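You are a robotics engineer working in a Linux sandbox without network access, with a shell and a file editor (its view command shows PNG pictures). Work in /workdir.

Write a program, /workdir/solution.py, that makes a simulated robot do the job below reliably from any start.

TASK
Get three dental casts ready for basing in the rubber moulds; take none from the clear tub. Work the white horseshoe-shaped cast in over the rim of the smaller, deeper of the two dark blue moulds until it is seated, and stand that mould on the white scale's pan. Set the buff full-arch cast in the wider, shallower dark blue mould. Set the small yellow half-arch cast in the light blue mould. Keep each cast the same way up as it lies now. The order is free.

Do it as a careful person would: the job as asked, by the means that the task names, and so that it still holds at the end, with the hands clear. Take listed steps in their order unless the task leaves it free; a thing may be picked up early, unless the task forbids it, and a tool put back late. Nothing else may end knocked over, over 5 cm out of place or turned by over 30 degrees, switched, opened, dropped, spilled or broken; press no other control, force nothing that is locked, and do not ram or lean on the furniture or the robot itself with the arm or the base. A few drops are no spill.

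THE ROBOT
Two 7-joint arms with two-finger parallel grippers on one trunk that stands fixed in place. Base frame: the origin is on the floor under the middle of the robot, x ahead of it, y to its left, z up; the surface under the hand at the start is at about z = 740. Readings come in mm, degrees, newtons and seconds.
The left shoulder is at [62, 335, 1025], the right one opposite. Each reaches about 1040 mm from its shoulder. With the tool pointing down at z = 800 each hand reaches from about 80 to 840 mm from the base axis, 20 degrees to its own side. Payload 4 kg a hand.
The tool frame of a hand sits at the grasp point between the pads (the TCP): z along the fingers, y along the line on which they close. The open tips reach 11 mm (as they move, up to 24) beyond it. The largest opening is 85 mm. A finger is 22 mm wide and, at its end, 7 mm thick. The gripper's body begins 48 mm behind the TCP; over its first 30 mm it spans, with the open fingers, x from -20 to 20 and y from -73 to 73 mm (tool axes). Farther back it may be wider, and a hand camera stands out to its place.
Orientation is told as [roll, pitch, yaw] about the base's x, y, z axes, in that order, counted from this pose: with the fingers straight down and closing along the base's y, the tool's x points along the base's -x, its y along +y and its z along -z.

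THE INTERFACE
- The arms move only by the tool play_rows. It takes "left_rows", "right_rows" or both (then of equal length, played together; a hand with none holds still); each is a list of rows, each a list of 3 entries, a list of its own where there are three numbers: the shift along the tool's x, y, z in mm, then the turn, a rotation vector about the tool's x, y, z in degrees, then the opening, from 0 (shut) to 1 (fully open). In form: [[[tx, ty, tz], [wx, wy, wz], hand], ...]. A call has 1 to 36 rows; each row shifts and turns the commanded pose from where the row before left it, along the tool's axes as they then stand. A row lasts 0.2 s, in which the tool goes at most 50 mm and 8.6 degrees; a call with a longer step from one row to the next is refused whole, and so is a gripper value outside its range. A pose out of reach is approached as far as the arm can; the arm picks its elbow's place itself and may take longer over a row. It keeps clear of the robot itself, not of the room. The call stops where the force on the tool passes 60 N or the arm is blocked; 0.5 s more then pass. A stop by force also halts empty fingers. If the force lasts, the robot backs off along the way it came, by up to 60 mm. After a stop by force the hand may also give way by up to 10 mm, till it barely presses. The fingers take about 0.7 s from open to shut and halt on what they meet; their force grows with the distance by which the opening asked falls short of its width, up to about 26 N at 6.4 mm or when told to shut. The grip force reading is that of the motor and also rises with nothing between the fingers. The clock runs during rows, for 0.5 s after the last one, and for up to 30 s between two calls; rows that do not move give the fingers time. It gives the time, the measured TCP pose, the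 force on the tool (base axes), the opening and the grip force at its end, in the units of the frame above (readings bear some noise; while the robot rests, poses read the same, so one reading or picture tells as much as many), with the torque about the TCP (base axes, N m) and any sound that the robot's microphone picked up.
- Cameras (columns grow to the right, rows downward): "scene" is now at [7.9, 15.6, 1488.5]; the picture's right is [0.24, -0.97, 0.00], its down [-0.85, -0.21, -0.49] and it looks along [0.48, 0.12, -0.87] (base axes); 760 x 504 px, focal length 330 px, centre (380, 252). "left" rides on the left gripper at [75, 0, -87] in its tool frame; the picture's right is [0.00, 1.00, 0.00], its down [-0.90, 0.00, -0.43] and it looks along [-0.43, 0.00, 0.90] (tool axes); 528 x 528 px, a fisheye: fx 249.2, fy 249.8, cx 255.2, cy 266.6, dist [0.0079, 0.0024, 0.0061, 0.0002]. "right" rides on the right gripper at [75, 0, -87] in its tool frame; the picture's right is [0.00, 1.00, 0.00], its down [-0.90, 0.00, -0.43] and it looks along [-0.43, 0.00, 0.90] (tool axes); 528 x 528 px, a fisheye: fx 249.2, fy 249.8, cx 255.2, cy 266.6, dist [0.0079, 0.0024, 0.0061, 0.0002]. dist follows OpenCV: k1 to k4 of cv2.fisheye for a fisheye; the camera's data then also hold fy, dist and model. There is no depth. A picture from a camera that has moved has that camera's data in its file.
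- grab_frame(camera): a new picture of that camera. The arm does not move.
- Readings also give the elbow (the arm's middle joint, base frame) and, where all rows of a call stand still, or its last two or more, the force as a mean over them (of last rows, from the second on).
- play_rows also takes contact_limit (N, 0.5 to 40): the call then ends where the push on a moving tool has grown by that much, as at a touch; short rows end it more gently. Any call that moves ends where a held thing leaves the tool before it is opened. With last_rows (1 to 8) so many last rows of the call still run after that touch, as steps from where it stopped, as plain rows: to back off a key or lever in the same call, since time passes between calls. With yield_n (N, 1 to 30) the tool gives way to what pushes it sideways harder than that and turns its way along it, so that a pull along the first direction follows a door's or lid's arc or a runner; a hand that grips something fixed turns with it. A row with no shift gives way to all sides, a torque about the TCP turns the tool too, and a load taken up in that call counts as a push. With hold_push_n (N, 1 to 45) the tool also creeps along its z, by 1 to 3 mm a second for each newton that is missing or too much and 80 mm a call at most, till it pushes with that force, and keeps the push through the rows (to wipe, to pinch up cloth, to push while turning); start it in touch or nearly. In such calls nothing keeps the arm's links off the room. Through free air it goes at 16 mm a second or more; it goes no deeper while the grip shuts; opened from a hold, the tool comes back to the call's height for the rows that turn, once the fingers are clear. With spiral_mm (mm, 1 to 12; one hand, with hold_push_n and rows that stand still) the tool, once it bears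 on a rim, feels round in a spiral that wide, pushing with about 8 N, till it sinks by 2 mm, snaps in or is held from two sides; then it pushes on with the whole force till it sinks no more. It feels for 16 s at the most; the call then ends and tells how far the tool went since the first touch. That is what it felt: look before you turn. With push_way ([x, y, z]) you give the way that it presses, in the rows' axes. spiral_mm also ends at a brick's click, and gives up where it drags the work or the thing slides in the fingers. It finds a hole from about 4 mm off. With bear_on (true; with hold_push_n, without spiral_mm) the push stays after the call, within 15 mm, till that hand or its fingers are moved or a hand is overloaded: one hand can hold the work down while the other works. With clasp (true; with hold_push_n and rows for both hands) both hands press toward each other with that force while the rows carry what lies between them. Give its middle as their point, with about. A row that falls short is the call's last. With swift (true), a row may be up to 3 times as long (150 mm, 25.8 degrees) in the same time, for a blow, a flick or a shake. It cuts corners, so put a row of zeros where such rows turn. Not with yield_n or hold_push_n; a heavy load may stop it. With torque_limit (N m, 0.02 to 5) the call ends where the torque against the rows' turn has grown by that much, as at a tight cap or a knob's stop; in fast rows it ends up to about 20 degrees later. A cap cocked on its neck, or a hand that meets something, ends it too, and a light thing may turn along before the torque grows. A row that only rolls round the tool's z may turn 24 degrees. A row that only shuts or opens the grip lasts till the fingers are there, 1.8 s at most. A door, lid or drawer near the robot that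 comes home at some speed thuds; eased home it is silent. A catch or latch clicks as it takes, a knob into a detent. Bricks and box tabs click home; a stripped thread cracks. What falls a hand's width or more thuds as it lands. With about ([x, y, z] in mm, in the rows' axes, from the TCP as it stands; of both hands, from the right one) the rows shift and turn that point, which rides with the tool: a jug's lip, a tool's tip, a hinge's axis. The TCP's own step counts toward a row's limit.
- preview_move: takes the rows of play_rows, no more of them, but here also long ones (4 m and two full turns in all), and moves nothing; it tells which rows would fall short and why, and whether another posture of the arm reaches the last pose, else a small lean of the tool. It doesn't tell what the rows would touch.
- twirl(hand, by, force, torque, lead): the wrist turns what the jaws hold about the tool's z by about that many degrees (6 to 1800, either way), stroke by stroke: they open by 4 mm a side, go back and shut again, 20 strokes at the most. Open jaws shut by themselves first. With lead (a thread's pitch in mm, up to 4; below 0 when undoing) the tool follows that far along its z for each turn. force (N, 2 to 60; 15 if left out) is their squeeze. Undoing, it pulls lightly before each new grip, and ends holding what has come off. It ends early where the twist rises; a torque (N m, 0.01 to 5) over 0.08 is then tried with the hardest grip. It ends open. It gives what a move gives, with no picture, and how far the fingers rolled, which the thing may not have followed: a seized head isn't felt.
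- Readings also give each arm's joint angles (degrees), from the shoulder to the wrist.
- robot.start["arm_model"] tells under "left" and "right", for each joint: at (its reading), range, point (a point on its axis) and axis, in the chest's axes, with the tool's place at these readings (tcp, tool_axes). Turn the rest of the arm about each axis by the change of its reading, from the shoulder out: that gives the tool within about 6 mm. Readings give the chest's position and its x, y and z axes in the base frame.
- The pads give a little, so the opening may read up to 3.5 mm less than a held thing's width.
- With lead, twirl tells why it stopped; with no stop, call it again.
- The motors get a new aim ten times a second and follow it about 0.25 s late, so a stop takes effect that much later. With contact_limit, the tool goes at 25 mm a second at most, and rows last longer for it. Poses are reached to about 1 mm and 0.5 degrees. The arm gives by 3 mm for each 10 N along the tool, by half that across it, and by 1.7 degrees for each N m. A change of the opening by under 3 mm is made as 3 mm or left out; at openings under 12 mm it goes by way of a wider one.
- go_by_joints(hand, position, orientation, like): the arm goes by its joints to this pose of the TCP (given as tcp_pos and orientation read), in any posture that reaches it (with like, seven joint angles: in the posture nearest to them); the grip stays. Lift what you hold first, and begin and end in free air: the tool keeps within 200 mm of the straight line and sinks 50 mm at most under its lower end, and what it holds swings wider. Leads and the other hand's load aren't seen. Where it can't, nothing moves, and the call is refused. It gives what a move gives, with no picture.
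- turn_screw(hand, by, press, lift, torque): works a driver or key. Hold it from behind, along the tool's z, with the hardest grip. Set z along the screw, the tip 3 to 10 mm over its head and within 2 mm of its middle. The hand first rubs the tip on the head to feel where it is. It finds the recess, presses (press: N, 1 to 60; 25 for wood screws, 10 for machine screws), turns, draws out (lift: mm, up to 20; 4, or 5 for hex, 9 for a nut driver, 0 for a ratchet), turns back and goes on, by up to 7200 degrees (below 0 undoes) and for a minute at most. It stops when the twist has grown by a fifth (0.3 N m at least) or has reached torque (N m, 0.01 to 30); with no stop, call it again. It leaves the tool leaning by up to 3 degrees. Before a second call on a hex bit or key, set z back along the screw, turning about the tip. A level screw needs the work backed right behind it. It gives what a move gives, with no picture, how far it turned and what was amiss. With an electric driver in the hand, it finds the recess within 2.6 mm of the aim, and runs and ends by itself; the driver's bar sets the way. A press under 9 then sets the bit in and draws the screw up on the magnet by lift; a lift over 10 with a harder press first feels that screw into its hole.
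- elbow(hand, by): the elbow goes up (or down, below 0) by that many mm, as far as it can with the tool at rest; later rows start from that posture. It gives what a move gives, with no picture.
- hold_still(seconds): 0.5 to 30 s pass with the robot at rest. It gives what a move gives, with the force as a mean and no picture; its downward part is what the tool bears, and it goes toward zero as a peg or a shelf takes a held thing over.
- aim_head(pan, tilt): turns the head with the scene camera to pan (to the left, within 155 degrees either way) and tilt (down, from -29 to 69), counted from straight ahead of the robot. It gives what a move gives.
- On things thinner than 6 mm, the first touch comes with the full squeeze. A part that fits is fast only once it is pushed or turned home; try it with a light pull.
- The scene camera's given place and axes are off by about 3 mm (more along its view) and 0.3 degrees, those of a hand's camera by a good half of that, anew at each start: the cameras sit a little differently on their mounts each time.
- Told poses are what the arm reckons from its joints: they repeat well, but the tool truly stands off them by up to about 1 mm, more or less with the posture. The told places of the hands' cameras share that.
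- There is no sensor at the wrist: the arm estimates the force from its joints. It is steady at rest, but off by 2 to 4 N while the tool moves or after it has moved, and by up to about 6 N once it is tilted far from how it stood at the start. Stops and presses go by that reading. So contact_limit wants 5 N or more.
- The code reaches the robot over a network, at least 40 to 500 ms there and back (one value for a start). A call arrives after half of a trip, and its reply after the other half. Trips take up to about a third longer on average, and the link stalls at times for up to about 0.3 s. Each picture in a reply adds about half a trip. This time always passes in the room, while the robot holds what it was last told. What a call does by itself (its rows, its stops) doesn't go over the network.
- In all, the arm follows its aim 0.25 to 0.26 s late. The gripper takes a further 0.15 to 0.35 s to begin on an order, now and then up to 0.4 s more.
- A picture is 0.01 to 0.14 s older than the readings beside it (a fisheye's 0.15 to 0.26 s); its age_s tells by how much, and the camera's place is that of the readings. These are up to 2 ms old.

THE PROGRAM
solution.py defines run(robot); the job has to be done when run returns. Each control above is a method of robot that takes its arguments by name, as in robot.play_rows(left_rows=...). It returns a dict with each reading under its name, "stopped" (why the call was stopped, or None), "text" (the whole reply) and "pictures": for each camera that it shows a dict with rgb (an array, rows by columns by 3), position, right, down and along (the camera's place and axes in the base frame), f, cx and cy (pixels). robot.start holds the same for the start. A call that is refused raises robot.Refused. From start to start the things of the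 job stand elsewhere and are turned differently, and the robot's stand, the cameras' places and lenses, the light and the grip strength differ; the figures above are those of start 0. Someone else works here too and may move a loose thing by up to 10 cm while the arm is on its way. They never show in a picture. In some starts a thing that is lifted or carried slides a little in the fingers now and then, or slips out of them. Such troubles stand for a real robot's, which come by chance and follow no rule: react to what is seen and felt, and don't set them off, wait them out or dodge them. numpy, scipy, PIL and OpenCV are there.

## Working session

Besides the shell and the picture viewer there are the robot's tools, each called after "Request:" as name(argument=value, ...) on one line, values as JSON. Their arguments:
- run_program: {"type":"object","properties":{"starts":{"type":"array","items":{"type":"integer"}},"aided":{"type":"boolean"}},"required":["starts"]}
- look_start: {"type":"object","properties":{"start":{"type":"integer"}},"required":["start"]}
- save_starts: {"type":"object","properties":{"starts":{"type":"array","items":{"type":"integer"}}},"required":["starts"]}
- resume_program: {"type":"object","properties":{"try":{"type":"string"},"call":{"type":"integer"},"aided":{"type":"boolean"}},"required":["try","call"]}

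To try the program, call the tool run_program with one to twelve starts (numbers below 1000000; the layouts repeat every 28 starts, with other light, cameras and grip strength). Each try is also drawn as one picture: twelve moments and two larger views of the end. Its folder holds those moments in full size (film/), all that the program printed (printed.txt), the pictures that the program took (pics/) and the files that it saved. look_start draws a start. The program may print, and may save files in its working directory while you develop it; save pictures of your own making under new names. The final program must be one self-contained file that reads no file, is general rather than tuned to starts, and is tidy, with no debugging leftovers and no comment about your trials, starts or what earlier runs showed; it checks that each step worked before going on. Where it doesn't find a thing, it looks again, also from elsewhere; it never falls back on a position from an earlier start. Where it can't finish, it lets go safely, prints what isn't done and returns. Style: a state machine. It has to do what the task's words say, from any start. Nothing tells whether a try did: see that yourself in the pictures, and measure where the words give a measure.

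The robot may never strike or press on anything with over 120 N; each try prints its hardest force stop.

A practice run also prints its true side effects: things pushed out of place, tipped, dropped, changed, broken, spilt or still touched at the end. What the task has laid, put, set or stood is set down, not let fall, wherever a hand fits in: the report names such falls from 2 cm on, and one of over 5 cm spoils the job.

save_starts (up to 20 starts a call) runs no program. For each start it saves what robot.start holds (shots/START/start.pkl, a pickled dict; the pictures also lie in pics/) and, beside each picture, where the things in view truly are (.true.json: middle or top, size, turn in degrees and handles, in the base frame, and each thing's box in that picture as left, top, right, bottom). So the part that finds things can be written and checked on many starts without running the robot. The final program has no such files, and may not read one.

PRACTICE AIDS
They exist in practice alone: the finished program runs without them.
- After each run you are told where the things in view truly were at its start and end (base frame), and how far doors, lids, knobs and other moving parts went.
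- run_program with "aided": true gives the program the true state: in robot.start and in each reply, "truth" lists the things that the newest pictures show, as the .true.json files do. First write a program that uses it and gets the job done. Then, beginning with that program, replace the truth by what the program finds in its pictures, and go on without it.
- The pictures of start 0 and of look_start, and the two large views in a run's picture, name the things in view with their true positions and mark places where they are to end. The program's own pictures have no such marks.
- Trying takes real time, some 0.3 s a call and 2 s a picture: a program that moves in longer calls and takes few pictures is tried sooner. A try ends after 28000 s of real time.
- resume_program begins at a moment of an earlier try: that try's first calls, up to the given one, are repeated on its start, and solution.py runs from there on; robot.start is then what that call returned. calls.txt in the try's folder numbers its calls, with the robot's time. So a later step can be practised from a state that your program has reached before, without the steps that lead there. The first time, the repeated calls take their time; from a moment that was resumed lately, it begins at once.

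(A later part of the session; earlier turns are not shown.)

```bash
cd /workdir && cat src/a_geom.py src/b_models.py
```

```text
"""Sets three dental casts in their rubber moulds and stands the deep mould on the scale.

Lengths are in mm and angles in degrees, in the robot's base frame.
A thing's pose is [x, y, z of its foot, yaw]; a hand's pose is [x, y, z of the TCP, heading, tilt].
"""
import copy
import functools
import itertools
from collections import Counter, namedtuple

import cv2
import numpy as np
from scipy.spatial.transform import Rotation

BENCH = 740.0


# ---------------------------------------------------------------- geometry

def wrap(angle):
    return (angle + 180.0) % 360.0 - 180.0


def unit(angle):
    return np.array([np.cos(np.radians(angle)), np.sin(np.radians(angle))])


def turn(points, angle):
    c, s = unit(angle)
    return np.asarray(points, float) @ np.array([[c, s], [-s, c]])


def bearing(vector):
    return np.degrees(np.arctan2(vector[1], vector[0]))


def gap(a, b):
    return float(np.hypot(a[0] - b[0], a[1] - b[1]))


def compose(frame, local):
    """The pose that `local` has when it is told in `frame`."""
    return np.array([*(frame[:2] + turn(local[:2], frame[3])), frame[2] + local[2], wrap(frame[3] + local[3])])


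def relative(frame, pose):
    """`pose` as told in `frame`."""
    return np.array([*turn(pose[:2] - frame[:2], -frame[3]), pose[2] - frame[2], wrap(pose[3] - frame[3])])


def raised(pose, by):
    pose = np.array(pose, float)
    pose[2] += by
    return pose


def at_height(points, z):
    return np.c_[np.asarray(points, float), np.full(len(points), float(z))]


def circle(x, y, radius, n=12):
    return np.array([x, y]) + radius * unit(np.arange(n) * 360.0 / n).T


def tool_axes(heading, tilt):
    """Tool axes as columns. The camera is on the side of `heading`; `tilt` leans the fingers that way."""
    (ch, sh), (ct, st) = unit(heading), unit(tilt)
    return np.array([[ch * ct, sh, ch * st], [sh * ct, -ch, sh * st], [st, 0.0, -ct]])


def tip_reach(opening):
    """How far the finger tips stand out beyond the TCP at this opening."""
    return np.sqrt(57.15 ** 2 - (opening / 2 - 5) ** 2) - 32.15


def project(pic, points):
    d = np.asarray(points, float) - np.asarray(pic['position'])
    x, y, z = (d @ np.asarray(pic[axis]) for axis in ('right', 'down', 'along'))
    if pic.get('model') == 'fisheye':
        r = np.hypot(x, y) + 1e-9
        theta = np.arctan2(r, z)
        scale = theta * np.polyval([*pic['dist'][::-1], 1.0], theta ** 2) / r
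    else:
        scale = 1.0 / np.maximum(z, 1e-3)
    return np.stack([pic['f'] * scale * x + pic['cx'], pic.get('fy', pic['f']) * scale * y + pic['cy']], -1)


# ---------------------------------------------------------------- the things of the job

class Shape:
    """A thing as convex parts in its own frame (z up from its foot), each drawn in one shade from -1 to 1."""

    def __init__(self, name, cue, outline, height, parts, least_score, floor=0.0, rim=0.0):
        self.name, self.cue, self.height, self.least_score = name, cue, height, least_score
        self.floor, self.rim = floor, rim
        self.outline = np.array(outline, float)
        self.bed = 0.96 * self.outline      # what is set in or on it has to lie within this
        self.yaws = (0.0, 180.0)            # the middle of the yaws that it may have, and their spread
        self.silhouette = None              # how a cast shows inside a mould
        self.points = np.vstack([points for points, _ in parts])
        self.radius = float(np.linalg.norm(self.points[:, :2], axis=1).max())
        ends = np.cumsum([len(points) for points, _ in parts])
        self.parts = [(slice(end - len(points), end), shade) for end, (points, shade) in zip(ends, parts)]

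    def placed(self, pose, points=None):
        points = self.points if points is None else points
        return np.c_[turn(points[:, :2], pose[3]), points[:, 2]] + pose[:3]

    def hull(self, pose):
        return self.placed(pose, prism(self.outline, 0, self.height))

    def spans(self, pose, polygon, points):
        """Whether all the points lie within that polygon of the thing at this pose."""
        local = turn(np.asarray(points)[:, :2] - pose[:2], -pose[3])
        return all(cv2.pointPolygonTest(polygon.astype(np.float32), point, False) > 0 for point in local.tolist())


def prism(outline, low, high, taper=1.0):
    return np.vstack([at_height(np.array(outline) * taper, low), at_height(outline, high)])


def mirrored(half):
    half = np.array(half, float)
    return np.vstack([half, half[::-1] * [-1, 1]])


def dark_mould(name, half_rim, floor, height):
    rim = mirrored(half_rim)
    return Shape(name, 'blue', rim, height, [(prism(rim, 0, height, 0.925), 1)], 0.3, floor, height)


def light_mould():
    rim = np.array([(-45.5, 22.5), (-14.5, 34), (43, 7.5), (26, -30), (3, -33.5), (-37, -18)])
    parts = [(prism(rim, 0, 17, 0.94), 1)]
    along = unit(bearing(rim[2] - rim[1]))
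    for middle, z, radius in ((48.5, 19, 15), (7, 18.5, 7)):
        disc = circle(middle, z, radius)
        ear = np.c_[rim[1] + disc[:, :1] * along, disc[:, 1]]
        parts.append((np.vstack([ear, ear + [*turn(3 * along, -90), 0]]), 1))
    return Shape('light blue mould', 'blue', rim, 33, parts, 0.3, 4, 17)


def cast(name, cue, outline, height, parts, least_score, solid):
    shape = Shape(name, cue, outline, height, parts, least_score)
    shape.silhouette = Shape(name, 'pale', outline, height, solid, 0.13)
    return shape


def buff_cast():
    foot = np.array([(-12, 28.5), (2.5, 27), (16, 18.5), (25.5, 1), (30, -18.5), (27, -28.5), (22.5, -29.5),
                     (16, -24.5), (7.5, -14), (-6.5, -20), (-14.5, -23.5), (-25.5, -18.5), (-30.5, -6), (-29, 8),
                     (-20.5, 21.5)])
    teeth = [(-20, -11, 24, 4.8), (-18.5, -3.5, 24.5, 4.8), (-17, 3.5, 24.5, 3.9), (-15, 8.5, 25, 3.4),
             (-10.5, 14, 25.5, 3), (-6.5, 15.5, 27, 2.5), (14.5, 7, 25.5, 3.5), (18, 2, 25.5, 3),
             (20.5, -4, 24.5, 3.4), (22.5, -9.5, 24.5, 3.4), (24, -17, 23.5, 4.8), (26, -24.5, 24.5, 4.3)]
    parts = [(prism(foot[i], 0, 7), 1) for i in ([0, 1, 2, 3, 8, 12, 13, 14], [3, 4, 5, 6, 7, 8], [8, 9, 10, 11, 12])]
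    parts += [(prism(circle(x, y, r, 8), 6, z), 1) for x, y, z, r in teeth]
    parts.append((np.vstack([prism(circle(x, y, 3, 8), 6, 17) for x, y in ((-6.5, 16.5), (4, 17), (14, 8))]), 1))
    return cast('buff cast', 'yellow', foot, 28, parts, 0.25, parts)


def yellow_cast():
    foot = np.array([(2, 32), (12, 26.5), (14, 17), (12.5, 0), (16, -24.5), (11, -31.5), (-1, -28.5), (-10, -18.5),
                     (-14.5, -9), (-17, 5.5), (-10.5, 24)])
    parts = [(prism(foot[i], 0, 10.5), 1) for i in ([0, 1, 2, 3, 9, 10], [3, 4, 5, 6, 7, 8, 9])]
    teeth = [(-6, 16.5, 20, 4.5), (-9, 1, 20.5, 4), (-6, -14.5, 21, 3)]
    parts.append((np.vstack([prism(circle(x, y, r, 8), 10, z) for x, y, z, r in teeth]), 1))
    return cast('yellow cast', 'yellow', foot, 22, parts, 0.25, parts)


def white_cast():
    """White on a white bench, so drawn by its shading: dark flanks, a bright base and bright crowns."""
    outer = mirrored([(31, 26), (32, 11.5), (29, -3.5), (23.5, -14), (12, -25.5)])
    inner = mirrored([(19, 28.5), (16.5, 16.5), (13, 5), (9.5, -1.5), (7, -5)])
    teeth = [(-25, 14.5, 22, 5.8), (-23.6, 4, 22, 5.8), (-18.6, -3.7, 22, 3), (-13, -16.7, 22.5, 3),
             (-7.6, -20, 23, 2.3), (25.5, 15, 21.5, 5.8), (23.7, 4.7, 21.5, 5.8), (20, -3.3, 21, 3.4),
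             (16.5, -9.4, 21, 3.4), (14, -15.7, 23.5, 3), (8.2, -19, 23, 2.3), (3.2, -21.3, 23.5, 2.3)]
    across = (outer - inner) / np.linalg.norm(outer - inner, axis=1)[:, None]
    ends = np.zeros_like(outer)
    ends[[0, -1], 1] = 3

    def band(a, b, low, high, shade):
        return [(prism(np.vstack([a[i:i + 2], b[i:i + 2]]), low, high), shade) for i in range(len(a) - 1)]

    parts = band(outer + 4 * across + ends, inner - 4 * across + ends, 0, 6.5, -0.7)
    parts += band(outer, inner, 8.5, 8.5, 0.85) + band(outer - 5.5 * across, inner + 4 * across, 14.5, 14.5, 0.15)
    parts += [(prism(circle(x, y, r, 8), z - 5, z - 2), -0.5) for x, y, z, r in teeth]
    parts += [(at_height(circle(x, y, r - 1, 8), z), 0.85) for x, y, z, r in teeth]
    solid = band(outer, inner, 0, 9, 1) + [(prism(circle(x, y, r, 8), 9, z), 1) for x, y, z, r in teeth]
    return cast('white cast', 'relief', np.vstack([outer + 2 * across, inner[::-1]]), 24, parts, 0.17, solid)


def scale():
    """Known by its tare button and by its display, which is the origin and lies on the robot's side."""
    display = [(-30, -12), (30, -12), (30, 12), (-30, 12)]
    parts = [(at_height(display, 18), 0.8), (at_height(circle(55, 0, 9), 19), 1)]
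    shape = Shape('scale', 'ink', mirrored([(85, -24), (85, 196)]), 18, parts, 0.28, 18, 18)
    shape.bed, shape.yaws = mirrored([(70, 34), (70, 174)]), (-90.0, 70.0)
    return shape


WHITE, BUFF, YELLOW, LIGHT, SCALE = white_cast(), buff_cast(), yellow_cast(), light_mould(), scale()
DEEP = dark_mould('deep mould', [(25.5, 37.5), (38, 30.5), (41, -2), (24, -28), (0, -37)], 3, 28)
WIDE = dark_mould('wide mould', [(30, 44), (45, 36), (48, -2.5), (29, -33), (0, -44)], 4, 20)

MOULDS, CASTS = (LIGHT, WIDE, DEEP), (BUFF, YELLOW, WHITE)

# A hold: the point between the pads, the direction of closing, the heights of the finger tips and of the contact
# over the thing's foot, its width there, the opening to come in with, a cost, and the steepest tilt of the hand.
Hold = namedtuple('Hold', 'x y direction low touch width opening cost steepest', defaults=(0, 40))
HOLDS = {
    WHITE: [Hold(0, 12, 0, 14, 19, 61, 80), Hold(0, -16, 90, 2.5, 6, 32, 50, 3, 10)],
    BUFF: [Hold(-4, -1, 22, 13, 20, 52, 74), Hold(2, -16, -14, 14, 19, 60, 80, 0.2),
           Hold(4, -9, 150, 11.5, 18, 65, 84, 0.2), Hold(8.5, -3.5, 130, 12.5, 18, 63.5, 84, 0.4),
           Hold(-2, -5, 22, 2.5, 5, 56, 74), Hold(0, -11, 5, 2.5, 5, 59, 76), Hold(-3, -2, 42, 2.5, 5, 56, 74),
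           Hold(-4.5, 1, 60, 2.5, 5, 54, 74, 1.5)],
    YELLOW: [Hold(-1, 2, 0, 2.5, 5, 33, 50)],
    DEEP: [Hold(0, 0, 90, 10, 25, 74.5, 85)],
}
PRESSES = [Hold(0, 4, 0, 22, 22, 42, 42), Hold(3, -20, 0, 23.5, 23.5, 12, 12)]

# A task: what goes onto what, and the seats (x, y, yaw, cost) at which it fits, in the target's frame.
Task = namedtuple('Task', 'thing target seats')
TASKS = [
    Task(YELLOW, LIGHT, [(-4.5, -1, 69, 0), (-3.5, 2, -130, 3)]),
    Task(BUFF, WIDE, [(0.5, 4, -170, 0), (-4, -0.5, 170, 0.5), (2.5, 3.5, -150, 0.5), (3, 2, -130, 1), (6, 3, -110, 1),
                      (7, 3, -90, 1), (-4, 5.5, 0, 1), (-4, 7.5, 30, 0.5), (-4, 7, 45, 0.5), (-3, 6, 70, 0.3),
                      (0, 2, 90, 0.5)]),
    Task(WHITE, DEEP, [(0, 1.8, 0, 0)]),
    Task(DEEP, SCALE, [(0, 104, yaw, 0) for yaw in range(-180, 180, 15)]),
]
```

```bash
cd /workdir && cat src/c_vision.py
```

```text
# ---------------------------------------------------------------- seeing

def hand_boxes(opening):
    """The fingers and the palm as boxes in the tool frame: (x, y, z) ranges."""
    tip, half = tip_reach(opening), opening / 2
    boxes = []
    for side in (1, -1):
        boxes += [((-11, 11), (side * half, side * (half + 7)), (tip - 12, tip)),
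                  ((-11, 11), (side * half, side * (half + 14)), (tip - 38, tip - 12)),
                  ((-20, 20), (side * (half - 4), side * (half + 31)), (tip - 70, tip - 42))]
    return boxes + [((-22, 22), (-50, 50), (-78, -58))]


def box_points(box, pitch):
    axes = [np.linspace(a, b, int(abs(b - a) / pitch) + 2) for a, b in box]
    return np.stack(np.meshgrid(*axes), -1).reshape(-1, 3)


class Photo:
    """A picture with the mask of what is neither the robot's own hand nor outside the lens."""

    def __init__(self, pic, arm=None):
        self.pic = pic
        self.eye = np.array(pic['position'], float)
        self.rgb = pic['rgb'].astype(np.float32)
        self.clear = np.zeros(self.rgb.shape[:2], np.uint8)
        if arm is None:
            self.clear[3:-3, 3:-3] = 255
            return
        cv2.circle(self.clear, (round(pic['cx']), round(pic['cy'])), round(1.12 * pic['f']), 255, -1)
        self.clear[round(pic['cy'] + 0.56 * pic['f']):] = 0
        for box in hand_boxes(arm.width):
            corners = project(pic, arm.tcp + box_points(box, 12) @ arm.axes.T)
            cv2.fillConvexPoly(self.clear, cv2.convexHull(corners.round().astype(np.int32)), 0)
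        self.clear = cv2.erode(self.clear, np.ones((7, 7), np.uint8))

    def cover(self, points):
        hull = cv2.convexHull(project(self.pic, points).clip(-2000, 3000).round().astype(np.int32))
        return cv2.fillConvexPoly(np.zeros_like(self.clear), hull, 255)

    def masked(self, mask):
        photo = copy.copy(self)
        photo.clear = self.clear & mask
        return photo

    def within(self, points):
        """The same photo with only the solid that these points span left clear."""
        return self.masked(self.cover(points))

    def without(self, points):
        """The same photo with the solid that these points span masked out."""
        return self.masked(~cv2.dilate(self.cover(points), np.ones((9, 9), np.uint8)))


class Patch:
    """A square of a photo, resampled as it falls on a level plane: columns along x, rows along y."""

    def __init__(self, photo, middle, z, half, density):
        self.eye, self.z, self.density = photo.eye, z, density
        self.size = int(2 * half * density)
        self.corner = np.array(middle[:2], float) - half
        x, y = np.meshgrid(*(c + np.arange(self.size) / density for c in self.corner))
        uv = project(photo.pic, np.stack([x, y, np.full_like(x, z)], -1)).astype(np.float32)
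        self.rgb = cv2.remap(photo.rgb, uv, None, cv2.INTER_CUBIC).clip(1, 255)
        self.clear = cv2.remap(photo.clear, uv, None, cv2.INTER_NEAREST).astype(np.float32) / 255
        depth = self.eye[2] - z
        spread = (x - self.eye[0]) ** 2 + (y - self.eye[1]) ** 2 + depth ** 2
        self.weight = (self.clear * photo.pic['f'] * depth / spread).astype(np.float32)

    def blur(self, image, mm):
        return cv2.GaussianBlur(image, (0, 0), mm * self.density)

    def mean(self, image, mm):
        """The local mean over the clear pixels."""
        return self.blur(image * self.clear, mm) / (self.blur(self.clear, mm) + 1e-4)

    def cue(self, kind):
        """How much each pixel speaks for a colour, for print or for a raised detail: -1 to 1."""
        light = np.log(self.rgb.mean(2))
        if kind == 'relief':
            return np.tanh((self.mean(light, 0.5) - self.mean(light, 2.5)) / 0.06)
        if kind == 'ink':
            paper = cv2.morphologyEx(self.mean(light, 1.5), cv2.MORPH_CLOSE, np.ones((int(40 * self.density),) * 2))
            return np.clip((paper - self.mean(light, 0.7) - 0.11) / 0.07, -1, 1)
        r, g, b = cv2.split(self.blur(self.rgb, 0.5))
        blue, yellow = (b - r) / (b + r + 10), (g - b) / (g + b + 10)
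        if kind == 'cyan':
            return np.clip(((g - r) / (g + r + 10) - 0.17) / 0.08, -1, 1)
        if kind == 'pale':
            return np.clip((0.2 - blue) / 0.15, -1, 1)
        grey = (np.abs(blue) < 0.2) & (self.clear > 0)
        if grey.sum() < 50:
            grey = np.ones_like(grey)
        if kind == 'blue':
            return np.clip((blue - np.median(blue[grey]) - 0.15) / 0.1, -1, 1)
        return np.clip((yellow - np.median(yellow[grey]) - 0.06) / 0.05, -1, 1)

    def pixels(self, points):
        ray = points - self.eye
        spot = self.eye[:2] + ray[:, :2] * ((self.z - self.eye[2]) / ray[:, 2])[:, None]
        return (spot - self.corner) * self.density

    def draw(self, shape, pose):
        """The shape at pose (x, y, z of its foot, yaw) as this patch would show it."""
        pixels = (16 * self.pixels(shape.placed(pose))).round().astype(np.int32)
        image = np.full((self.size, self.size), 128, np.uint8)
        for part, shade in shape.parts:
            cv2.fillConvexPoly(image, cv2.convexHull(pixels[part]), int(128 + 127 * shade), cv2.LINE_AA, 4)
        return image.astype(np.float32) - 128

    def edges(self, image):
        return image - self.blur(image, 3.0)


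def climb(merit, start, steps, halvings=3):
    """Pattern search for the greatest merit."""
    best, value = np.array(start, float), merit(start)
    for scale_down in range(halvings + 1):
        for _ in range(12):
            before = value
            for move in np.diag(steps)[np.nonzero(steps)] / 2 ** scale_down:
                for trial in (best + move, best - move):
                    trial_value = merit(trial)
                    if trial_value > value:
                        best, value = trial, trial_value
                        break
            if value == before:
                break
    return best


def locate(shape, photos, guess, shift, swing=None, density=1.5, free_height=False):
    """Fits the shape within `shift` mm and `swing` degrees of the guess. Gives its pose and a score up to 1."""
    guess = np.array(guess, float)
    if swing is None:
        guess[3], swing = shape.yaws
    margin = int(shift * density)
    half = shape.radius + 0.6 * shape.height + 8 + shift
    patches = [Patch(photo, guess, guess[2] + 0.6 * shape.height, half, density) for photo in photos]
    patches.sort(key=lambda patch: -patch.weight.mean())
    patches = [patch for patch in patches[:3] if patch.weight.mean() > 0.4 * patches[0].weight.mean()]
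    if not patches:
        return guess, 0.0
    cues = [patch.cue(shape.cue) for patch in patches]
    cues = [(cue - patch.mean(cue, 8.0)) * patch.weight for patch, cue in zip(patches, cues)]
    fields = [patch.edges(cue) for patch, cue in zip(patches, cues)]

    def merit(pose):
        return sum(float(np.vdot(patch.draw(shape, pose), field)) for patch, field in zip(patches, fields))

    def score(pose):
        drawn = [patch.edges(patch.draw(shape, pose)) for patch in patches]
        found = sum(float(np.vdot(image, cue)) for image, cue in zip(drawn, cues))
        seen = sum(float(np.vdot(np.abs(image), patch.weight)) for image, patch in zip(drawn, patches))
        whole = max(float(np.abs(image).sum() * patch.weight.max()) for image, patch in zip(drawn, patches))
        return found / max(seen, 0.4 * whole, 1e-6)

    starts = []
    core = np.s_[margin:patches[0].size - margin]
    for yaw in guess[3] + np.arange(-swing, swing + 1, min(7.5, 350 / shape.radius)):
        pose = np.array([*guess[:3], yaw])
        match = sum(cv2.matchTemplate(field, patch.draw(shape, pose)[core, core], cv2.TM_CCORR)
                    for patch, field in zip(patches, fields))
        _, value, _, where = cv2.minMaxLoc(match)
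        pose[:2] += (np.array(where) - margin) / density
        starts.append((value, pose))
    starts.sort(key=lambda start: -start[0])
    rivals = [pose for _, pose in starts if abs(wrap(pose[3] - starts[0][1][3])) > 25][:1]
    fits = [climb(merit, pose, [1.0, 1.0, 0.0, 3.0]) for pose in [starts[0][1]] + rivals]
    pose = max(fits, key=merit)
    if free_height:
        ray = (pose[:3] + [0, 0, 0.6 * shape.height] - patches[0].eye)
        ray = np.append(ray / ray[2], 0.0)
        fits = [climb(merit, pose + dz * ray, [0.5, 0.5, 0.0, 1.0], 1) for dz in np.arange(-10, 10.1, 2)]
        pose = max(fits, key=lambda fit: merit(fit) * (1 - abs(fit[2] - guess[2]) / 60))
    pose[3] = wrap(pose[3])
    return pose, score(pose)
```

```bash
cd /workdir && cat src/d_bench.py src/e_arm.py
```

```text
class Chart:
    """Several photos fused into one plan of the bench, to pick out places worth a closer comparison."""

    MIDDLE, HALF, DENSITY = (640.0, 120.0), 520.0, 0.5

    def __init__(self, photos, z, strip=slice(None)):
        self.patches = [Patch(photo, self.MIDDLE, z, self.HALF, self.DENSITY) for photo in photos]
        self.on_bench = np.zeros_like(self.patches[0].clear)
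        self.on_bench[:, strip] = 1
        self.grid = self.patches[0]
        self.blue = self.fuse(lambda patch: patch.cue('blue').clip(0, 1))
        self.yellow = self.fuse(lambda patch: patch.cue('yellow').clip(0, 1))
        self.light = self.fuse(self.brightness)

    @classmethod
    def cells(cls, points):
        """The (column, row) of the plan for each point."""
        cells = (np.asarray(points)[..., :2] - cls.MIDDLE + cls.HALF) * cls.DENSITY
        return cells.round().astype(np.int32).clip(0, int(2 * cls.HALF * cls.DENSITY) - 1)

    def fuse(self, measure):
        weights = [patch.weight ** 2 for patch in self.patches]
        return sum(measure(patch) * w for patch, w in zip(self.patches, weights)) / (sum(weights) + 1e-3)

    @staticmethod
    def brightness(patch):
        light = patch.rgb.mean(2)
        return light / np.percentile(light[patch.weight >= 0.3 * patch.weight.max()], 65)

    @staticmethod
    def corners(patch):
        """Strong where the shading changes in every direction, as on teeth, and not along lines."""
        light = np.log(patch.rgb.mean(2))
        light = np.clip(patch.mean(light, 1.5) - patch.mean(light, 6), -0.15, 0.15)
        return np.sqrt(cv2.cornerMinEigenVal(light, 9).clip(0))

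    @staticmethod
    def green(patch):
        r, g, b = cv2.split(patch.blur(patch.rgb, 2))
        tint = np.log(g / np.sqrt(r * b))
        return (tint - patch.mean(tint, 40)).clip(0, 0.06) * patch.cue('ink').clip(0, 1)

    def peaks(self, field, spread, floor, count):
        field, found = self.grid.blur((field * self.on_bench).astype(np.float32), spread), []
        while len(found) < count:
            _, value, _, where = cv2.minMaxLoc(field)
            if value <= floor:
                break
            found.append(self.grid.corner + np.array(where) / self.DENSITY)
            cv2.circle(field, where, int(45 * self.DENSITY), 0, -1)
        return found

    def spots(self, shape):
        if shape.cue == 'blue':
            return self.peaks(self.blue, 20, 0.15, 10)
        if shape.cue == 'yellow':
            return self.peaks(self.yellow, 14, 0.2, 10)
        marked = np.maximum(np.maximum(self.yellow, self.blue), self.light < 0.5)
        plain = 1 - cv2.dilate(marked.astype(np.float32), np.ones((5, 5)))
        if shape is SCALE:
            return self.peaks(self.fuse(self.green) * plain, 14, 0.001, 6)
        return self.peaks(self.fuse(self.corners) * plain, 16, 0.0, 10)


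class Terrain:
    """Heights over the bench, also widened by two margins, and the cost of running points into them."""

    MARGINS = ((0, 40.0), (6, 6.0), (14, 1.5))
    LAMP_LOW, LAMP_REACH = 985.0, 115.0     # above this height the bench lamp leans out from the wall, by so much

    def __init__(self, heights, wall):
        discs = [cv2.getStructuringElement(cv2.MORPH_ELLIPSE, (2 * int(mm * Chart.DENSITY) + 1,) * 2)
                 for mm, _ in self.MARGINS]
        self.layers = np.dstack([cv2.dilate(heights, disc) for disc in discs]) + BENCH
        self.weights = np.array([weight for _, weight in self.MARGINS])
        self.wall = wall

    def under(self, points):
        columns, rows = Chart.cells(points).T
        return self.layers[rows, columns]

    def covers(self, points):
        """Whether any of the points is over something other than the bare bench."""
        return bool((self.under(points)[:, 1] > BENCH).any())

    def clash(self, points):
        tops = self.under(points)
        depth = np.clip((tops - points[:, 2:] + 2) / 10, 0, 1) * (tops > BENCH)
        lamp = points[:, 0] > self.wall - np.minimum(0.75 * (points[:, 2] - self.LAMP_LOW), self.LAMP_REACH)
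        return float(self.weights @ (depth.max(0) + 0.02 * depth.sum(0))) + 40.0 * lamp.any()


class Room:
    """What is known of the bench: the poses of the job's things and the clutter around them."""

    TUB_RADIUS, TUB_HEIGHT = 88.0, 70.0

    def __init__(self):
        self.poses = {}
        self.ruled_out = []
        self.tub = self.clutter = self.strip = None

    def study(self, photos):
        """Finds the clutter, and every thing of the job that the photos show."""
        self.strip = self.find_strip(Chart(photos, BENCH))
        self.tub = self.find_tub(Chart(photos, BENCH + 40, self.strip))
        self.clutter = self.carve(photos)
        self.clutter[:, :self.strip.start + 3] = 0
        self.clutter[:, self.strip.stop:] = 1000
        if self.tub is not None:
            cv2.circle(self.clutter, Chart.cells(self.tub).tolist(), int(self.TUB_RADIUS * Chart.DENSITY),
                       self.TUB_HEIGHT, -1)
        chart, known = Chart(photos, BENCH + 15, self.strip), self.poses
        seated = {task.thing: relative(known[task.target], known[task.thing]) for task in TASKS if self.in_place(task)}
        self.poses = {}
        for group in ((SCALE,), MOULDS, CASTS):
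            for task in TASKS:
                if task.thing in group and task.target in MOULDS and task.target in self.poses:
                    if self.spot_inside(task, photos) and task.thing in seated:
                        self.poses[task.thing] = compose(self.poses[task.target], seated[task.thing])
            fits = [(score / shape.least_score, shape, pose) for shape in group if shape not in self.poses
                    for pose, score in self.candidates(shape, photos, chart, known.get(shape))]
            for _, shape, pose in sorted(fits, key=lambda fit: -fit[0]):
                if shape not in self.poses and self.vacant(shape, pose):
                    self.poses[shape] = pose

    def candidates(self, shape, photos, chart, last_seen=None):
        spots = chart.spots(shape) + ([] if last_seen is None else [last_seen[:2]])
        fits = [locate(shape, photos, [*spot, self.footing(shape, spot), 0.0], 30, density=0.75)
                for spot in spots if not self.in_tub(spot)]
        return [(pose, score) for pose, score in fits if score > shape.least_score and not self.in_tub(pose)
                and not any(shape is wrong and gap(pose, where) < 20 for wrong, where in self.ruled_out)]

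    def spot(self, shape, photo):
        """Measures a thing in a close photo, wherever in it the thing now is. Tells whether it was there."""
        guess = self.poses[shape]
        pose, score = locate(shape, [photo], guess, 16)
        if score < 1.25 * shape.least_score:
            chart = Chart([photo], BENCH + 15, self.strip)
            fits = [fit for fit in self.candidates(shape, [photo], chart, guess) if self.vacant(shape, fit[0])]
            if not fits:
                return False
            rough = max(fits, key=lambda fit: fit[1])[0]
            pose, score = locate(shape, [photo], [*rough[:2], self.footing(shape, rough), rough[3]], 8, 10)
        if score > shape.least_score:
            self.shift(shape, pose)
        return score > shape.least_score

    def spot_inside(self, task, photos):
        """Measures a cast against the blue of its mould. Tells whether it was there."""
        mould, frame = task.target, self.poses[task.target]
        mouth = mould.placed(frame, at_height(0.88 * mould.outline, mould.rim))
        pose, score = locate(task.thing.silhouette, [photo.within(mouth) for photo in photos],
                             raised(frame, mould.floor), 16)
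        if score > task.thing.silhouette.least_score:
            self.poses[task.thing] = pose
        return score > task.thing.silhouette.least_score

    def shift(self, shape, pose):
        """Notes a thing's new pose; what stands in or on it goes along."""
        for rider in self.riders(shape):
            self.poses[rider] = compose(pose, relative(self.poses[shape], self.poses[rider]))
        self.poses[shape] = pose

    def riders(self, shape):
        direct = [task.thing for task in TASKS if task.target is shape and self.in_place(task)]
        return direct + [rider for thing in direct for rider in self.riders(thing)]

    def in_place(self, task):
        if task.thing not in self.poses or task.target not in self.poses:
            return False
        pose, base = self.poses[task.thing], self.poses[task.target]
        level = abs(pose[2] - base[2] - task.target.floor) < 2
        return level and task.target.spans(base, task.target.bed, task.thing.hull(pose))

    def props(self, shape):
        """The moulds, or the scale, that this thing lies partly in or on."""
        points = shape.hull(self.poses[shape])
        bases = (SCALE,) + (MOULDS if shape in CASTS else ())
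        return tuple(base for base in bases if base in self.poses
                     and any(base.spans(self.poses[base], 0.96 * base.outline, [point]) for point in points))

    def in_tub(self, point):
        return self.tub is not None and gap(point, self.tub) < self.TUB_RADIUS

    def vacant(self, shape, pose):
        group = MOULDS if shape in MOULDS else CASTS if shape in CASTS else ()
        return all(gap(pose, self.poses[other]) > 30 for other in group if other is not shape and other in self.poses)

    def footing(self, shape, point):
        """The height at which this thing would stand at that place."""
        z = BENCH
        for base in () if shape is SCALE else (SCALE,) + (MOULDS if shape in CASTS else ()):
            if base in self.poses and base.spans(self.poses[base], base.outline, [point]):
                z = max(z, self.poses[base][2] + base.floor)
        return z

    @staticmethod
    def find_tub(chart):
        """The tub is the one heap of yellow scraps with something light blue among them."""
        cyan = chart.fuse(lambda patch: patch.cue('cyan').clip(0, 1))
        yellow, cyan = chart.grid.blur(chart.yellow, 35), chart.grid.blur(cyan, 35)
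        heap = chart.peaks(yellow * ((cyan > 0.08 * yellow) & (cyan < 0.8 * yellow)), 10, 0.25, 1)
        return heap[0] if heap else None

    @staticmethod
    def find_strip(chart):
        """The plan's columns from the bench's front edge to the wall: both are long, straight steps in brightness."""
        (near, right), (middle, left), (far, _) = Chart.cells([(180, -250), (640, 420), (1080, 0)])
        light = cv2.medianBlur(np.log(chart.light[right:left] + 0.05).astype(np.float32), 5)
        rise = np.median(light[:, 6:] - light[:, :-6], axis=0)
        return slice(near + 3 + int(rise[near:middle].argmax()), middle + 3 + int(rise[middle:far].argmin()))

    @staticmethod
    def carve(photos):
        """A cell counts as filled up to the height at which all photos still show something dark and not blue."""
        heights = np.zeros((int(Chart.HALF * Chart.DENSITY),) * 2, np.float32)
        grounded = None
        for z in (18, 30, 42, 54, 66, 80, 95, 115, 135):
            dark, seen = 0.0, 0.0
            for photo in photos:
                patch = Patch(photo, Chart.MIDDLE, BENCH + z - 7, Chart.HALF, Chart.DENSITY / 2)
                red, blue, top = patch.rgb[..., 0], patch.rgb[..., 2], patch.rgb.max(2)
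                around = cv2.medianBlur(top.astype(np.uint8), 45)
                dark += ((top < 0.66 * around) & (blue - red < 0.35 * blue + 6)) * patch.clear
                seen += patch.clear
            grounded = dark > 0.45 * seen if grounded is None else grounded
            filled = cv2.medianBlur((grounded & (dark > 0.81 * seen) & (seen >= 2)).astype(np.uint8), 3)
            for contour in cv2.findContours(filled, cv2.RETR_EXTERNAL, cv2.CHAIN_APPROX_SIMPLE)[0]:
                if 6 < cv2.contourArea(contour):
                    cv2.fillPoly(heights, [cv2.convexHull(contour) if z > 42 else contour], z)
        return cv2.resize(heights, None, fx=2, fy=2, interpolation=cv2.INTER_NEAREST)

    def heights(self, *left_out):
        heights = self.clutter.copy()
        for shape, pose in self.poses.items():
            if shape is not SCALE:
                near = cv2.circle(np.zeros_like(heights), Chart.cells(pose).tolist(),
                                  int(shape.radius * Chart.DENSITY), 1, -1)
                heights[(near > 0) & (heights < 45)] = 0
        left_out += tuple(rider for shape in left_out if shape is not SCALE for rider in self.riders(shape))
        for shape, pose in self.poses.items():
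            if shape not in left_out:
                cover = cv2.fillConvexPoly(np.zeros_like(heights), cv2.convexHull(Chart.cells(shape.hull(pose))), 1)
                heights = np.maximum(heights, cover * np.float32(pose[2] + shape.height - BENCH))
        return heights

    def terrain(self, *left_out):
        return Terrain(self.heights(*left_out), Chart.MIDDLE[0] - Chart.HALF + self.strip.stop / Chart.DENSITY)

    def free_spots(self, thing, arms, count):
        """Clear places on the bench to set a thing down for a new grip, best first."""
        bare = (self.heights(thing) == 0).astype(np.uint8)
        bare[:, :self.strip.start] = 0
        clearance = cv2.distanceTransform(bare, cv2.DIST_L2, 5) / Chart.DENSITY
        ranked = []
        for point in itertools.product(range(360, 700, 20), range(-160, 340, 20)):
            column, row = Chart.cells(point)
            if clearance[row, column] > thing.radius + 20:
                reach = max(gap(point, arm.shoulder) for arm in arms)
                ranked.append((min(clearance[row, column], 100) - 0.25 * abs(reach - 660), point))
        spots = []
        for _, point in sorted(ranked, reverse=True):
            if all(gap(point, spot) > 70 for spot in spots):
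                spots.append(point)
        return spots[:count]


# ---------------------------------------------------------------- moving

class Setback(Exception):
    """A step did not work out."""


REAR_BOXES = [((-38, 38), (-45, 45), (-150, -80)),    # the gripper's base
              ((38, 96), (-14, 14), (-114, -82)),     # the hand camera
              ((-45, 78), (-47, 47), (-190, -150)),   # the wrist's vision module
              ((-50, 50), (-50, 50), (-360, -190))]   # the wrist


@functools.lru_cache(None)
def hand_points(opening):
    return np.vstack([box_points(box, 11) for box in hand_boxes(opening)] + [box_points(box, 30) for box in REAR_BOXES])


def hand_at(pose, opening):
    """Points that fill the hand at this pose."""
    return pose[:3] + hand_points(round(opening)) @ tool_axes(*pose[3:]).T


def excess(value, limit, unit_size):
    return (max(value - limit, 0.0) / unit_size) ** 2


class Arm:
    UPPER, FORE, HAND = 420.8, 314.4, 310.0
    LEVEL = np.diag([-1.0, 1.0, -1.0])
    FULL = 85.0

    def __init__(self, robot, side):
        self.robot, self.side = robot, side
        self.sign = 1 if side == 'left' else -1
        self.shoulder = np.array([60.0, 330.0 * self.sign, 1025.0])
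        self.rest = np.array([340.0, 470.0 * self.sign, 1000.0, 26.5 * self.sign, 0.0])
        self.opening = self.FULL
        self.lost = False       # whether the load has left the fingers since they last moved
        self.read(robot.start)

    def read(self, reply):
        self.tcp = np.array(reply[self.side + '_tcp_pos'], float)
        self.axes = Rotation.from_euler('xyz', reply[self.side + '_orientation'], degrees=True).as_matrix() @ self.LEVEL
        self.width = float(reply[self.side + '_grip_width'])
        self.joints = reply[self.side + '_joint angles']
        self.pose = np.array([*self.tcp, bearing(self.axes[:, 1]) + 90, np.degrees(np.arcsin(self.axes[2, 0]))])

    def strain(self, pose):
        """What this pose costs the arm with its elbow up: infinite out of reach, at a joint limit or a singularity."""
        axes = tool_axes(*pose[3:])
        wrist = pose[:3] - self.HAND * axes[:, 2] - self.shoulder
        span = np.linalg.norm(wrist)
        if not 250 < span < 727:
            return np.inf
        lift = np.arcsin(wrist[2] / span) + np.arccos((self.UPPER ** 2 + span ** 2 - self.FORE ** 2)
                                                      / (2 * self.UPPER * span))
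        out = wrist[:2] / np.hypot(*wrist[:2])
        forearm = (wrist - self.UPPER * np.array([*(np.cos(lift) * out), np.sin(lift)])) / self.FORE
        fx, fy, fz = forearm @ axes
        bend = np.degrees(np.arccos(np.clip(fz, -1, 1)))
        spin = abs(np.degrees(np.arctan2(fy, fx)))
        twist = np.degrees(np.arccos(np.clip([-out[1], out[0], 0] @ axes @ [fy, -fx, 0] / np.hypot(fx, fy), -1, 1)))
        if not 12 < bend < 112 or spin > 166 or twist > 105:
            return np.inf
        across = -self.sign * pose[1]
        return (excess(span, 695, 14) + excess(-bend, -32, 7) + excess(spin, 115, 22) + excess(twist, 55, 20)
                + excess(across, 240, 30))

    def facing(self, pose):
        """The pose with its heading counted so that the wrist never turns through its stop."""
        azimuth = bearing(pose[:2] - self.shoulder[:2])
        return np.array([*pose[:3], azimuth + wrap(pose[3] - azimuth), pose[4]])

    def between(self, poses, mm, degrees):
        """Evenly spaced poses along straight legs, without the first."""
        steps = []
        for a, b in zip(poses, poses[1:]):
            a, b = self.facing(a), self.facing(b)
            count = int(max(np.linalg.norm(b[:3] - a[:3]) / mm, np.linalg.norm(b[3:] - a[3:]) / degrees)) + 1
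            steps += list(np.linspace(a, b, count + 1)[1:])
        return steps

    def play(self, rows, **limits):
        for first in range(0, len(rows), 36):
            reply = self.robot.play_rows(**{self.side + '_rows': rows[first:first + 36]}, **limits)
            self.read(reply)
            if reply['stopped']:
                self.lost |= 'left the tool' in reply['stopped'] and self.opening == 0
                return reply['stopped']
        return None

    def still(self, count):
        return [[[0.0] * 3, [0.0] * 3, self.opening / self.FULL] for _ in range(count)]

    def rows(self, poses, step):
        rows, tcp, axes = [], self.tcp, self.axes
        for pose in self.between([self.pose, *poses], step, 7.5):
            turned = tool_axes(*pose[3:])
            rotation = Rotation.from_matrix(axes.T @ turned).as_rotvec(degrees=True)
            rows.append([((pose[:3] - tcp) @ axes).tolist(), rotation.tolist(), self.opening / self.FULL])
            tcp, axes = pose[:3], turned
        return rows

    def go(self, *poses, step=40.0):
        """Moves through the poses in free air and comes to rest at the last."""
        stopped = self.play(self.rows(poses, step) + self.still(1))
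        if stopped and self.opening > 0 and 'left the tool' in stopped:
            stopped = self.play(self.rows(poses[-1:], step) + self.still(1))
        if stopped:
            raise Setback(f'the {self.side} arm was stopped: {stopped}')
        if np.linalg.norm(self.tcp - poses[-1][:3]) > 12 or abs(wrap(self.pose[3] - poses[-1][3])) > 6:
            raise Setback(f'the {self.side} arm fell short of its goal')

    def feel(self, pose, force):
        """Moves slowly toward the pose till something pushes back. Gives how far above it the hand ended."""
        self.play(self.rows([pose], 4.0), contact_limit=force)
        return self.tcp[2] - pose[2]

    def set_opening(self, opening):
        self.opening, self.lost = min(opening, self.FULL), False
        self.play(self.still(2))

    def contorted(self):
        return self.joints[1] < 0 or self.joints[5] < 5 or abs(self.joints[2]) > 100 or abs(self.joints[4]) > 120

    def home(self):
        """Goes to the rest pose by the joints, which also restores the elbow-up posture."""
        orientation = Rotation.from_matrix(tool_axes(*self.rest[3:]) @ self.LEVEL).as_euler('xyz', degrees=True)
        self.read(self.robot.go_by_joints(hand=self.side, position=self.rest[:3].tolist(),
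                                          orientation=orientation.tolist(), like=[-self.rest[3], 15, 0, 100, 0, 65, 0]))

    def photo(self):
        return Photo(self.robot.grab_frame(camera=self.side)['pictures'][self.side], self)
```

```bash
cd /workdir && cat src/f_plan.py
```

```text
# ---------------------------------------------------------------- planning

HOVER = 45.0
PAD = 22.0
TILTS = (0, 10, 18, 25, 30, 35, 40)
LONGEST_FALL = 17.0
REGRIP_COST = 6.0


class Grip:
    """How a thing sits in a hand: its pose in a level frame at the TCP that faces along the hand's heading."""

    def __init__(self, arm, thing, hold, flip, tilt):
        self.arm, self.thing, self.hold, self.tilt, self.width = arm, thing, hold, tilt, hold.width
        cos, sin = unit(tilt)
        reach = tip_reach(hold.width)
        self.tip_depth = reach * cos + PAD / 2 * sin
        low = max(hold.low - 4 * sin, 2.0)
        rise = hold.touch - low
        behind = rise * sin / cos
        ahead = min(rise * cos / max(sin, 1e-6), PAD / cos - behind)
        contact = reach * sin - PAD / 2 * cos + (ahead - behind) / 2
        yaw = -(hold.direction + 90 + flip)
        self.local = np.array([*([contact, 0] - turn(hold[:2], yaw)), -low - self.tip_depth, yaw])

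    def hand_for(self, pose):
        heading = pose[3] - self.local[3]
        return np.array([*(pose[:2] - turn(self.local[:2], heading)), pose[2] - self.local[2], heading, self.tilt])

    def thing_at(self, hand):
        return compose(hand, self.local)

    def lowest(self, target):
        """How far above its seat the thing is when the finger tips have come down to the target's rim."""
        rim = target.rim - target.floor + 1 if target in MOULDS else -8.0
        return rim + self.local[2] + self.tip_depth

    def fall(self, target):
        return max(self.lowest(target), 0.0)

    def points(self, hand):
        return np.vstack([hand_at(hand, self.hold.width), self.thing.placed(self.thing_at(hand))])


Move = namedtuple('Move', 'cost grip target seat')


def seats_of(task, target_pose):
    return [(compose(target_pose, [x, y, task.target.floor, yaw]), cost) for x, y, yaw, cost in task.seats]


def standing_cost(arm, hand, opening, terrain, bound):
    """The cost of working at this pose and of hovering over it; infinite once it passes the bound."""
    cost = max(arm.strain(hand), arm.strain(raised(hand, HOVER)))
    if cost < bound:
        cost += max(terrain.clash(hand_at(pose, opening)) for pose in (hand, raised(hand, HOVER)))
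    return cost if cost < bound else np.inf


def best_seat(grip, target, seats, terrain, bound):
    best = Move(bound, None, target, None)
    for seat, cost in seats:
        hand = raised(grip.hand_for(seat), grip.fall(target))
        cost += standing_cost(grip.arm, hand, grip.hold.width + 10, terrain, best.cost - cost)
        if cost < best.cost:
            best = Move(cost, grip, target, seat)
    return best


class Planner:
    """Chooses the arm, the hold and the seat for each move."""

    def __init__(self, room, arms):
        self.room, self.arms = room, arms
        self.misses = Counter()     # holds that have closed on nothing
        self.favourite = None       # the arm that already stands at the thing

    def grips(self, thing):
        for tilt, hold, arm, flip in itertools.product(TILTS, HOLDS[thing], self.arms, (0, 180)):
            if tilt <= hold.steepest:
                lean = (tilt / 20) ** 2 + 0.5 * (tilt > 0) + excess(tilt, 33, 3)
                yield (hold.cost + lean + 0.5 * (arm.sign < 0) + 3 * self.misses[hold] + 2 * self.misses[hold, tilt],
                       Grip(arm, thing, hold, flip, tilt))

    def best_move(self, thing, start, target, seats, terrains, bound):
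        """The cheapest way for one hand to take the thing at `start` and set it on one of the seats."""
        best = Move(bound, None, target, None)
        for cost, grip in self.grips(thing):
            hand = grip.hand_for(start)
            cost += (grip.fall(target) / 10) ** 2
            if self.favourite:
                cost += 2.0 * (grip.arm is not self.favourite)
                cost += min(abs(wrap(hand[3] - self.favourite.pose[3])) / 20, 1.5)
            if cost >= best.cost or grip.fall(target) > LONGEST_FALL:
                continue
            cost += standing_cost(grip.arm, hand, grip.hold.opening, terrains[0], best.cost - cost)
            if cost < best.cost:
                move = best_seat(grip, target, seats, terrains[1], best.cost - cost)
                if move.grip:
                    best = move._replace(cost=cost + move.cost)
        return best

    def stops(self, thing):
        """Poses on the bare bench at which the thing can be set down for a new grip."""
        spots = self.room.free_spots(thing, self.arms, 4)
        return [np.array([*spot, BENCH, yaw]) for spot in spots for yaw in range(-180, 180, 30)]

    def plan(self, task, favourite=None):
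        """The next move toward the task: straight to the target, or first by way of a clear place on the bench."""
        self.favourite = favourite
        room, thing, target = self.room, task.thing, task.target
        start, seats, props = room.poses[thing], seats_of(task, room.poses[target]), room.props(thing)
        terrains = room.terrain(thing, *props), room.terrain(thing, target)
        best = Move(150.0, None, target, None)
        if not props:
            best = self.best_move(thing, start, target, seats, terrains, best.cost)
        for moved in (thing, target) if target in HOLDS and not props else (thing,):
            if best.cost < REGRIP_COST + 3:
                break
            around = room.terrain(moved, *props), room.terrain(moved)
            for stop in self.stops(moved):
                first = self.best_move(moved, room.poses[moved], None, [(stop, REGRIP_COST)], around, best.cost)
                if first.grip:
                    then = (stop, target, seats) if moved is thing else (start, target, seats_of(task, stop))
                    second = self.best_move(thing, *then, terrains, best.cost - first.cost)
                    if second.grip:
                        best = first._replace(cost=first.cost + second.cost)
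        return best if best.grip else None


def route(arm, goal, terrain, grip=None):
    """Waypoints to the goal, clear of the clutter; a load goes over the bare bench where it can."""
    start, goal = arm.facing(arm.pose), arm.facing(goal)
    aside = turn(unit(bearing(goal - start)), 90)
    base = min(start[2], goal[2])
    ways = []
    for lift, detour in itertools.product((0, 20, 45, 70, 105), (0, 70, -70, 140, -140)):
        first, last = raised(start, max(base + lift - start[2], 0)), raised(goal, max(base + lift - goal[2], 0))
        via = (first + last) / 2 + [*(detour * aside), 0, 0, 0]
        if grip:
            ways.append((lift / 12 + abs(detour) / 70, [first, via, last, goal]))
        else:
            cost = abs(lift - min(70, 0.4 * gap(start, goal))) / 30 + abs(detour) / 50
            ways += [(cost, [first, via, last, goal]), (cost + 0.5, [first, via * [1, 1, 1, 1, 0], last, goal])]
    best, best_cost = None, np.inf
    for cost, way in sorted(ways, key=lambda way: way[0]):
        if cost >= best_cost:
            break
        poses = arm.between([start, *way], 18, 12)
        cost += max(arm.strain(pose) for pose in poses)
        if grip:
            cost += 0.4 * sum(terrain.covers(grip.thing.hull(grip.thing_at(pose))) for pose in poses)
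        if cost < best_cost:
            cost += max(terrain.clash(grip.points(pose) if grip else hand_at(pose, arm.opening)) for pose in poses)
        if cost < best_cost:
            best, best_cost = way, cost
    if best is None:
        raise Setback(f'the {arm.side} arm has no way to its goal')
    return best
```

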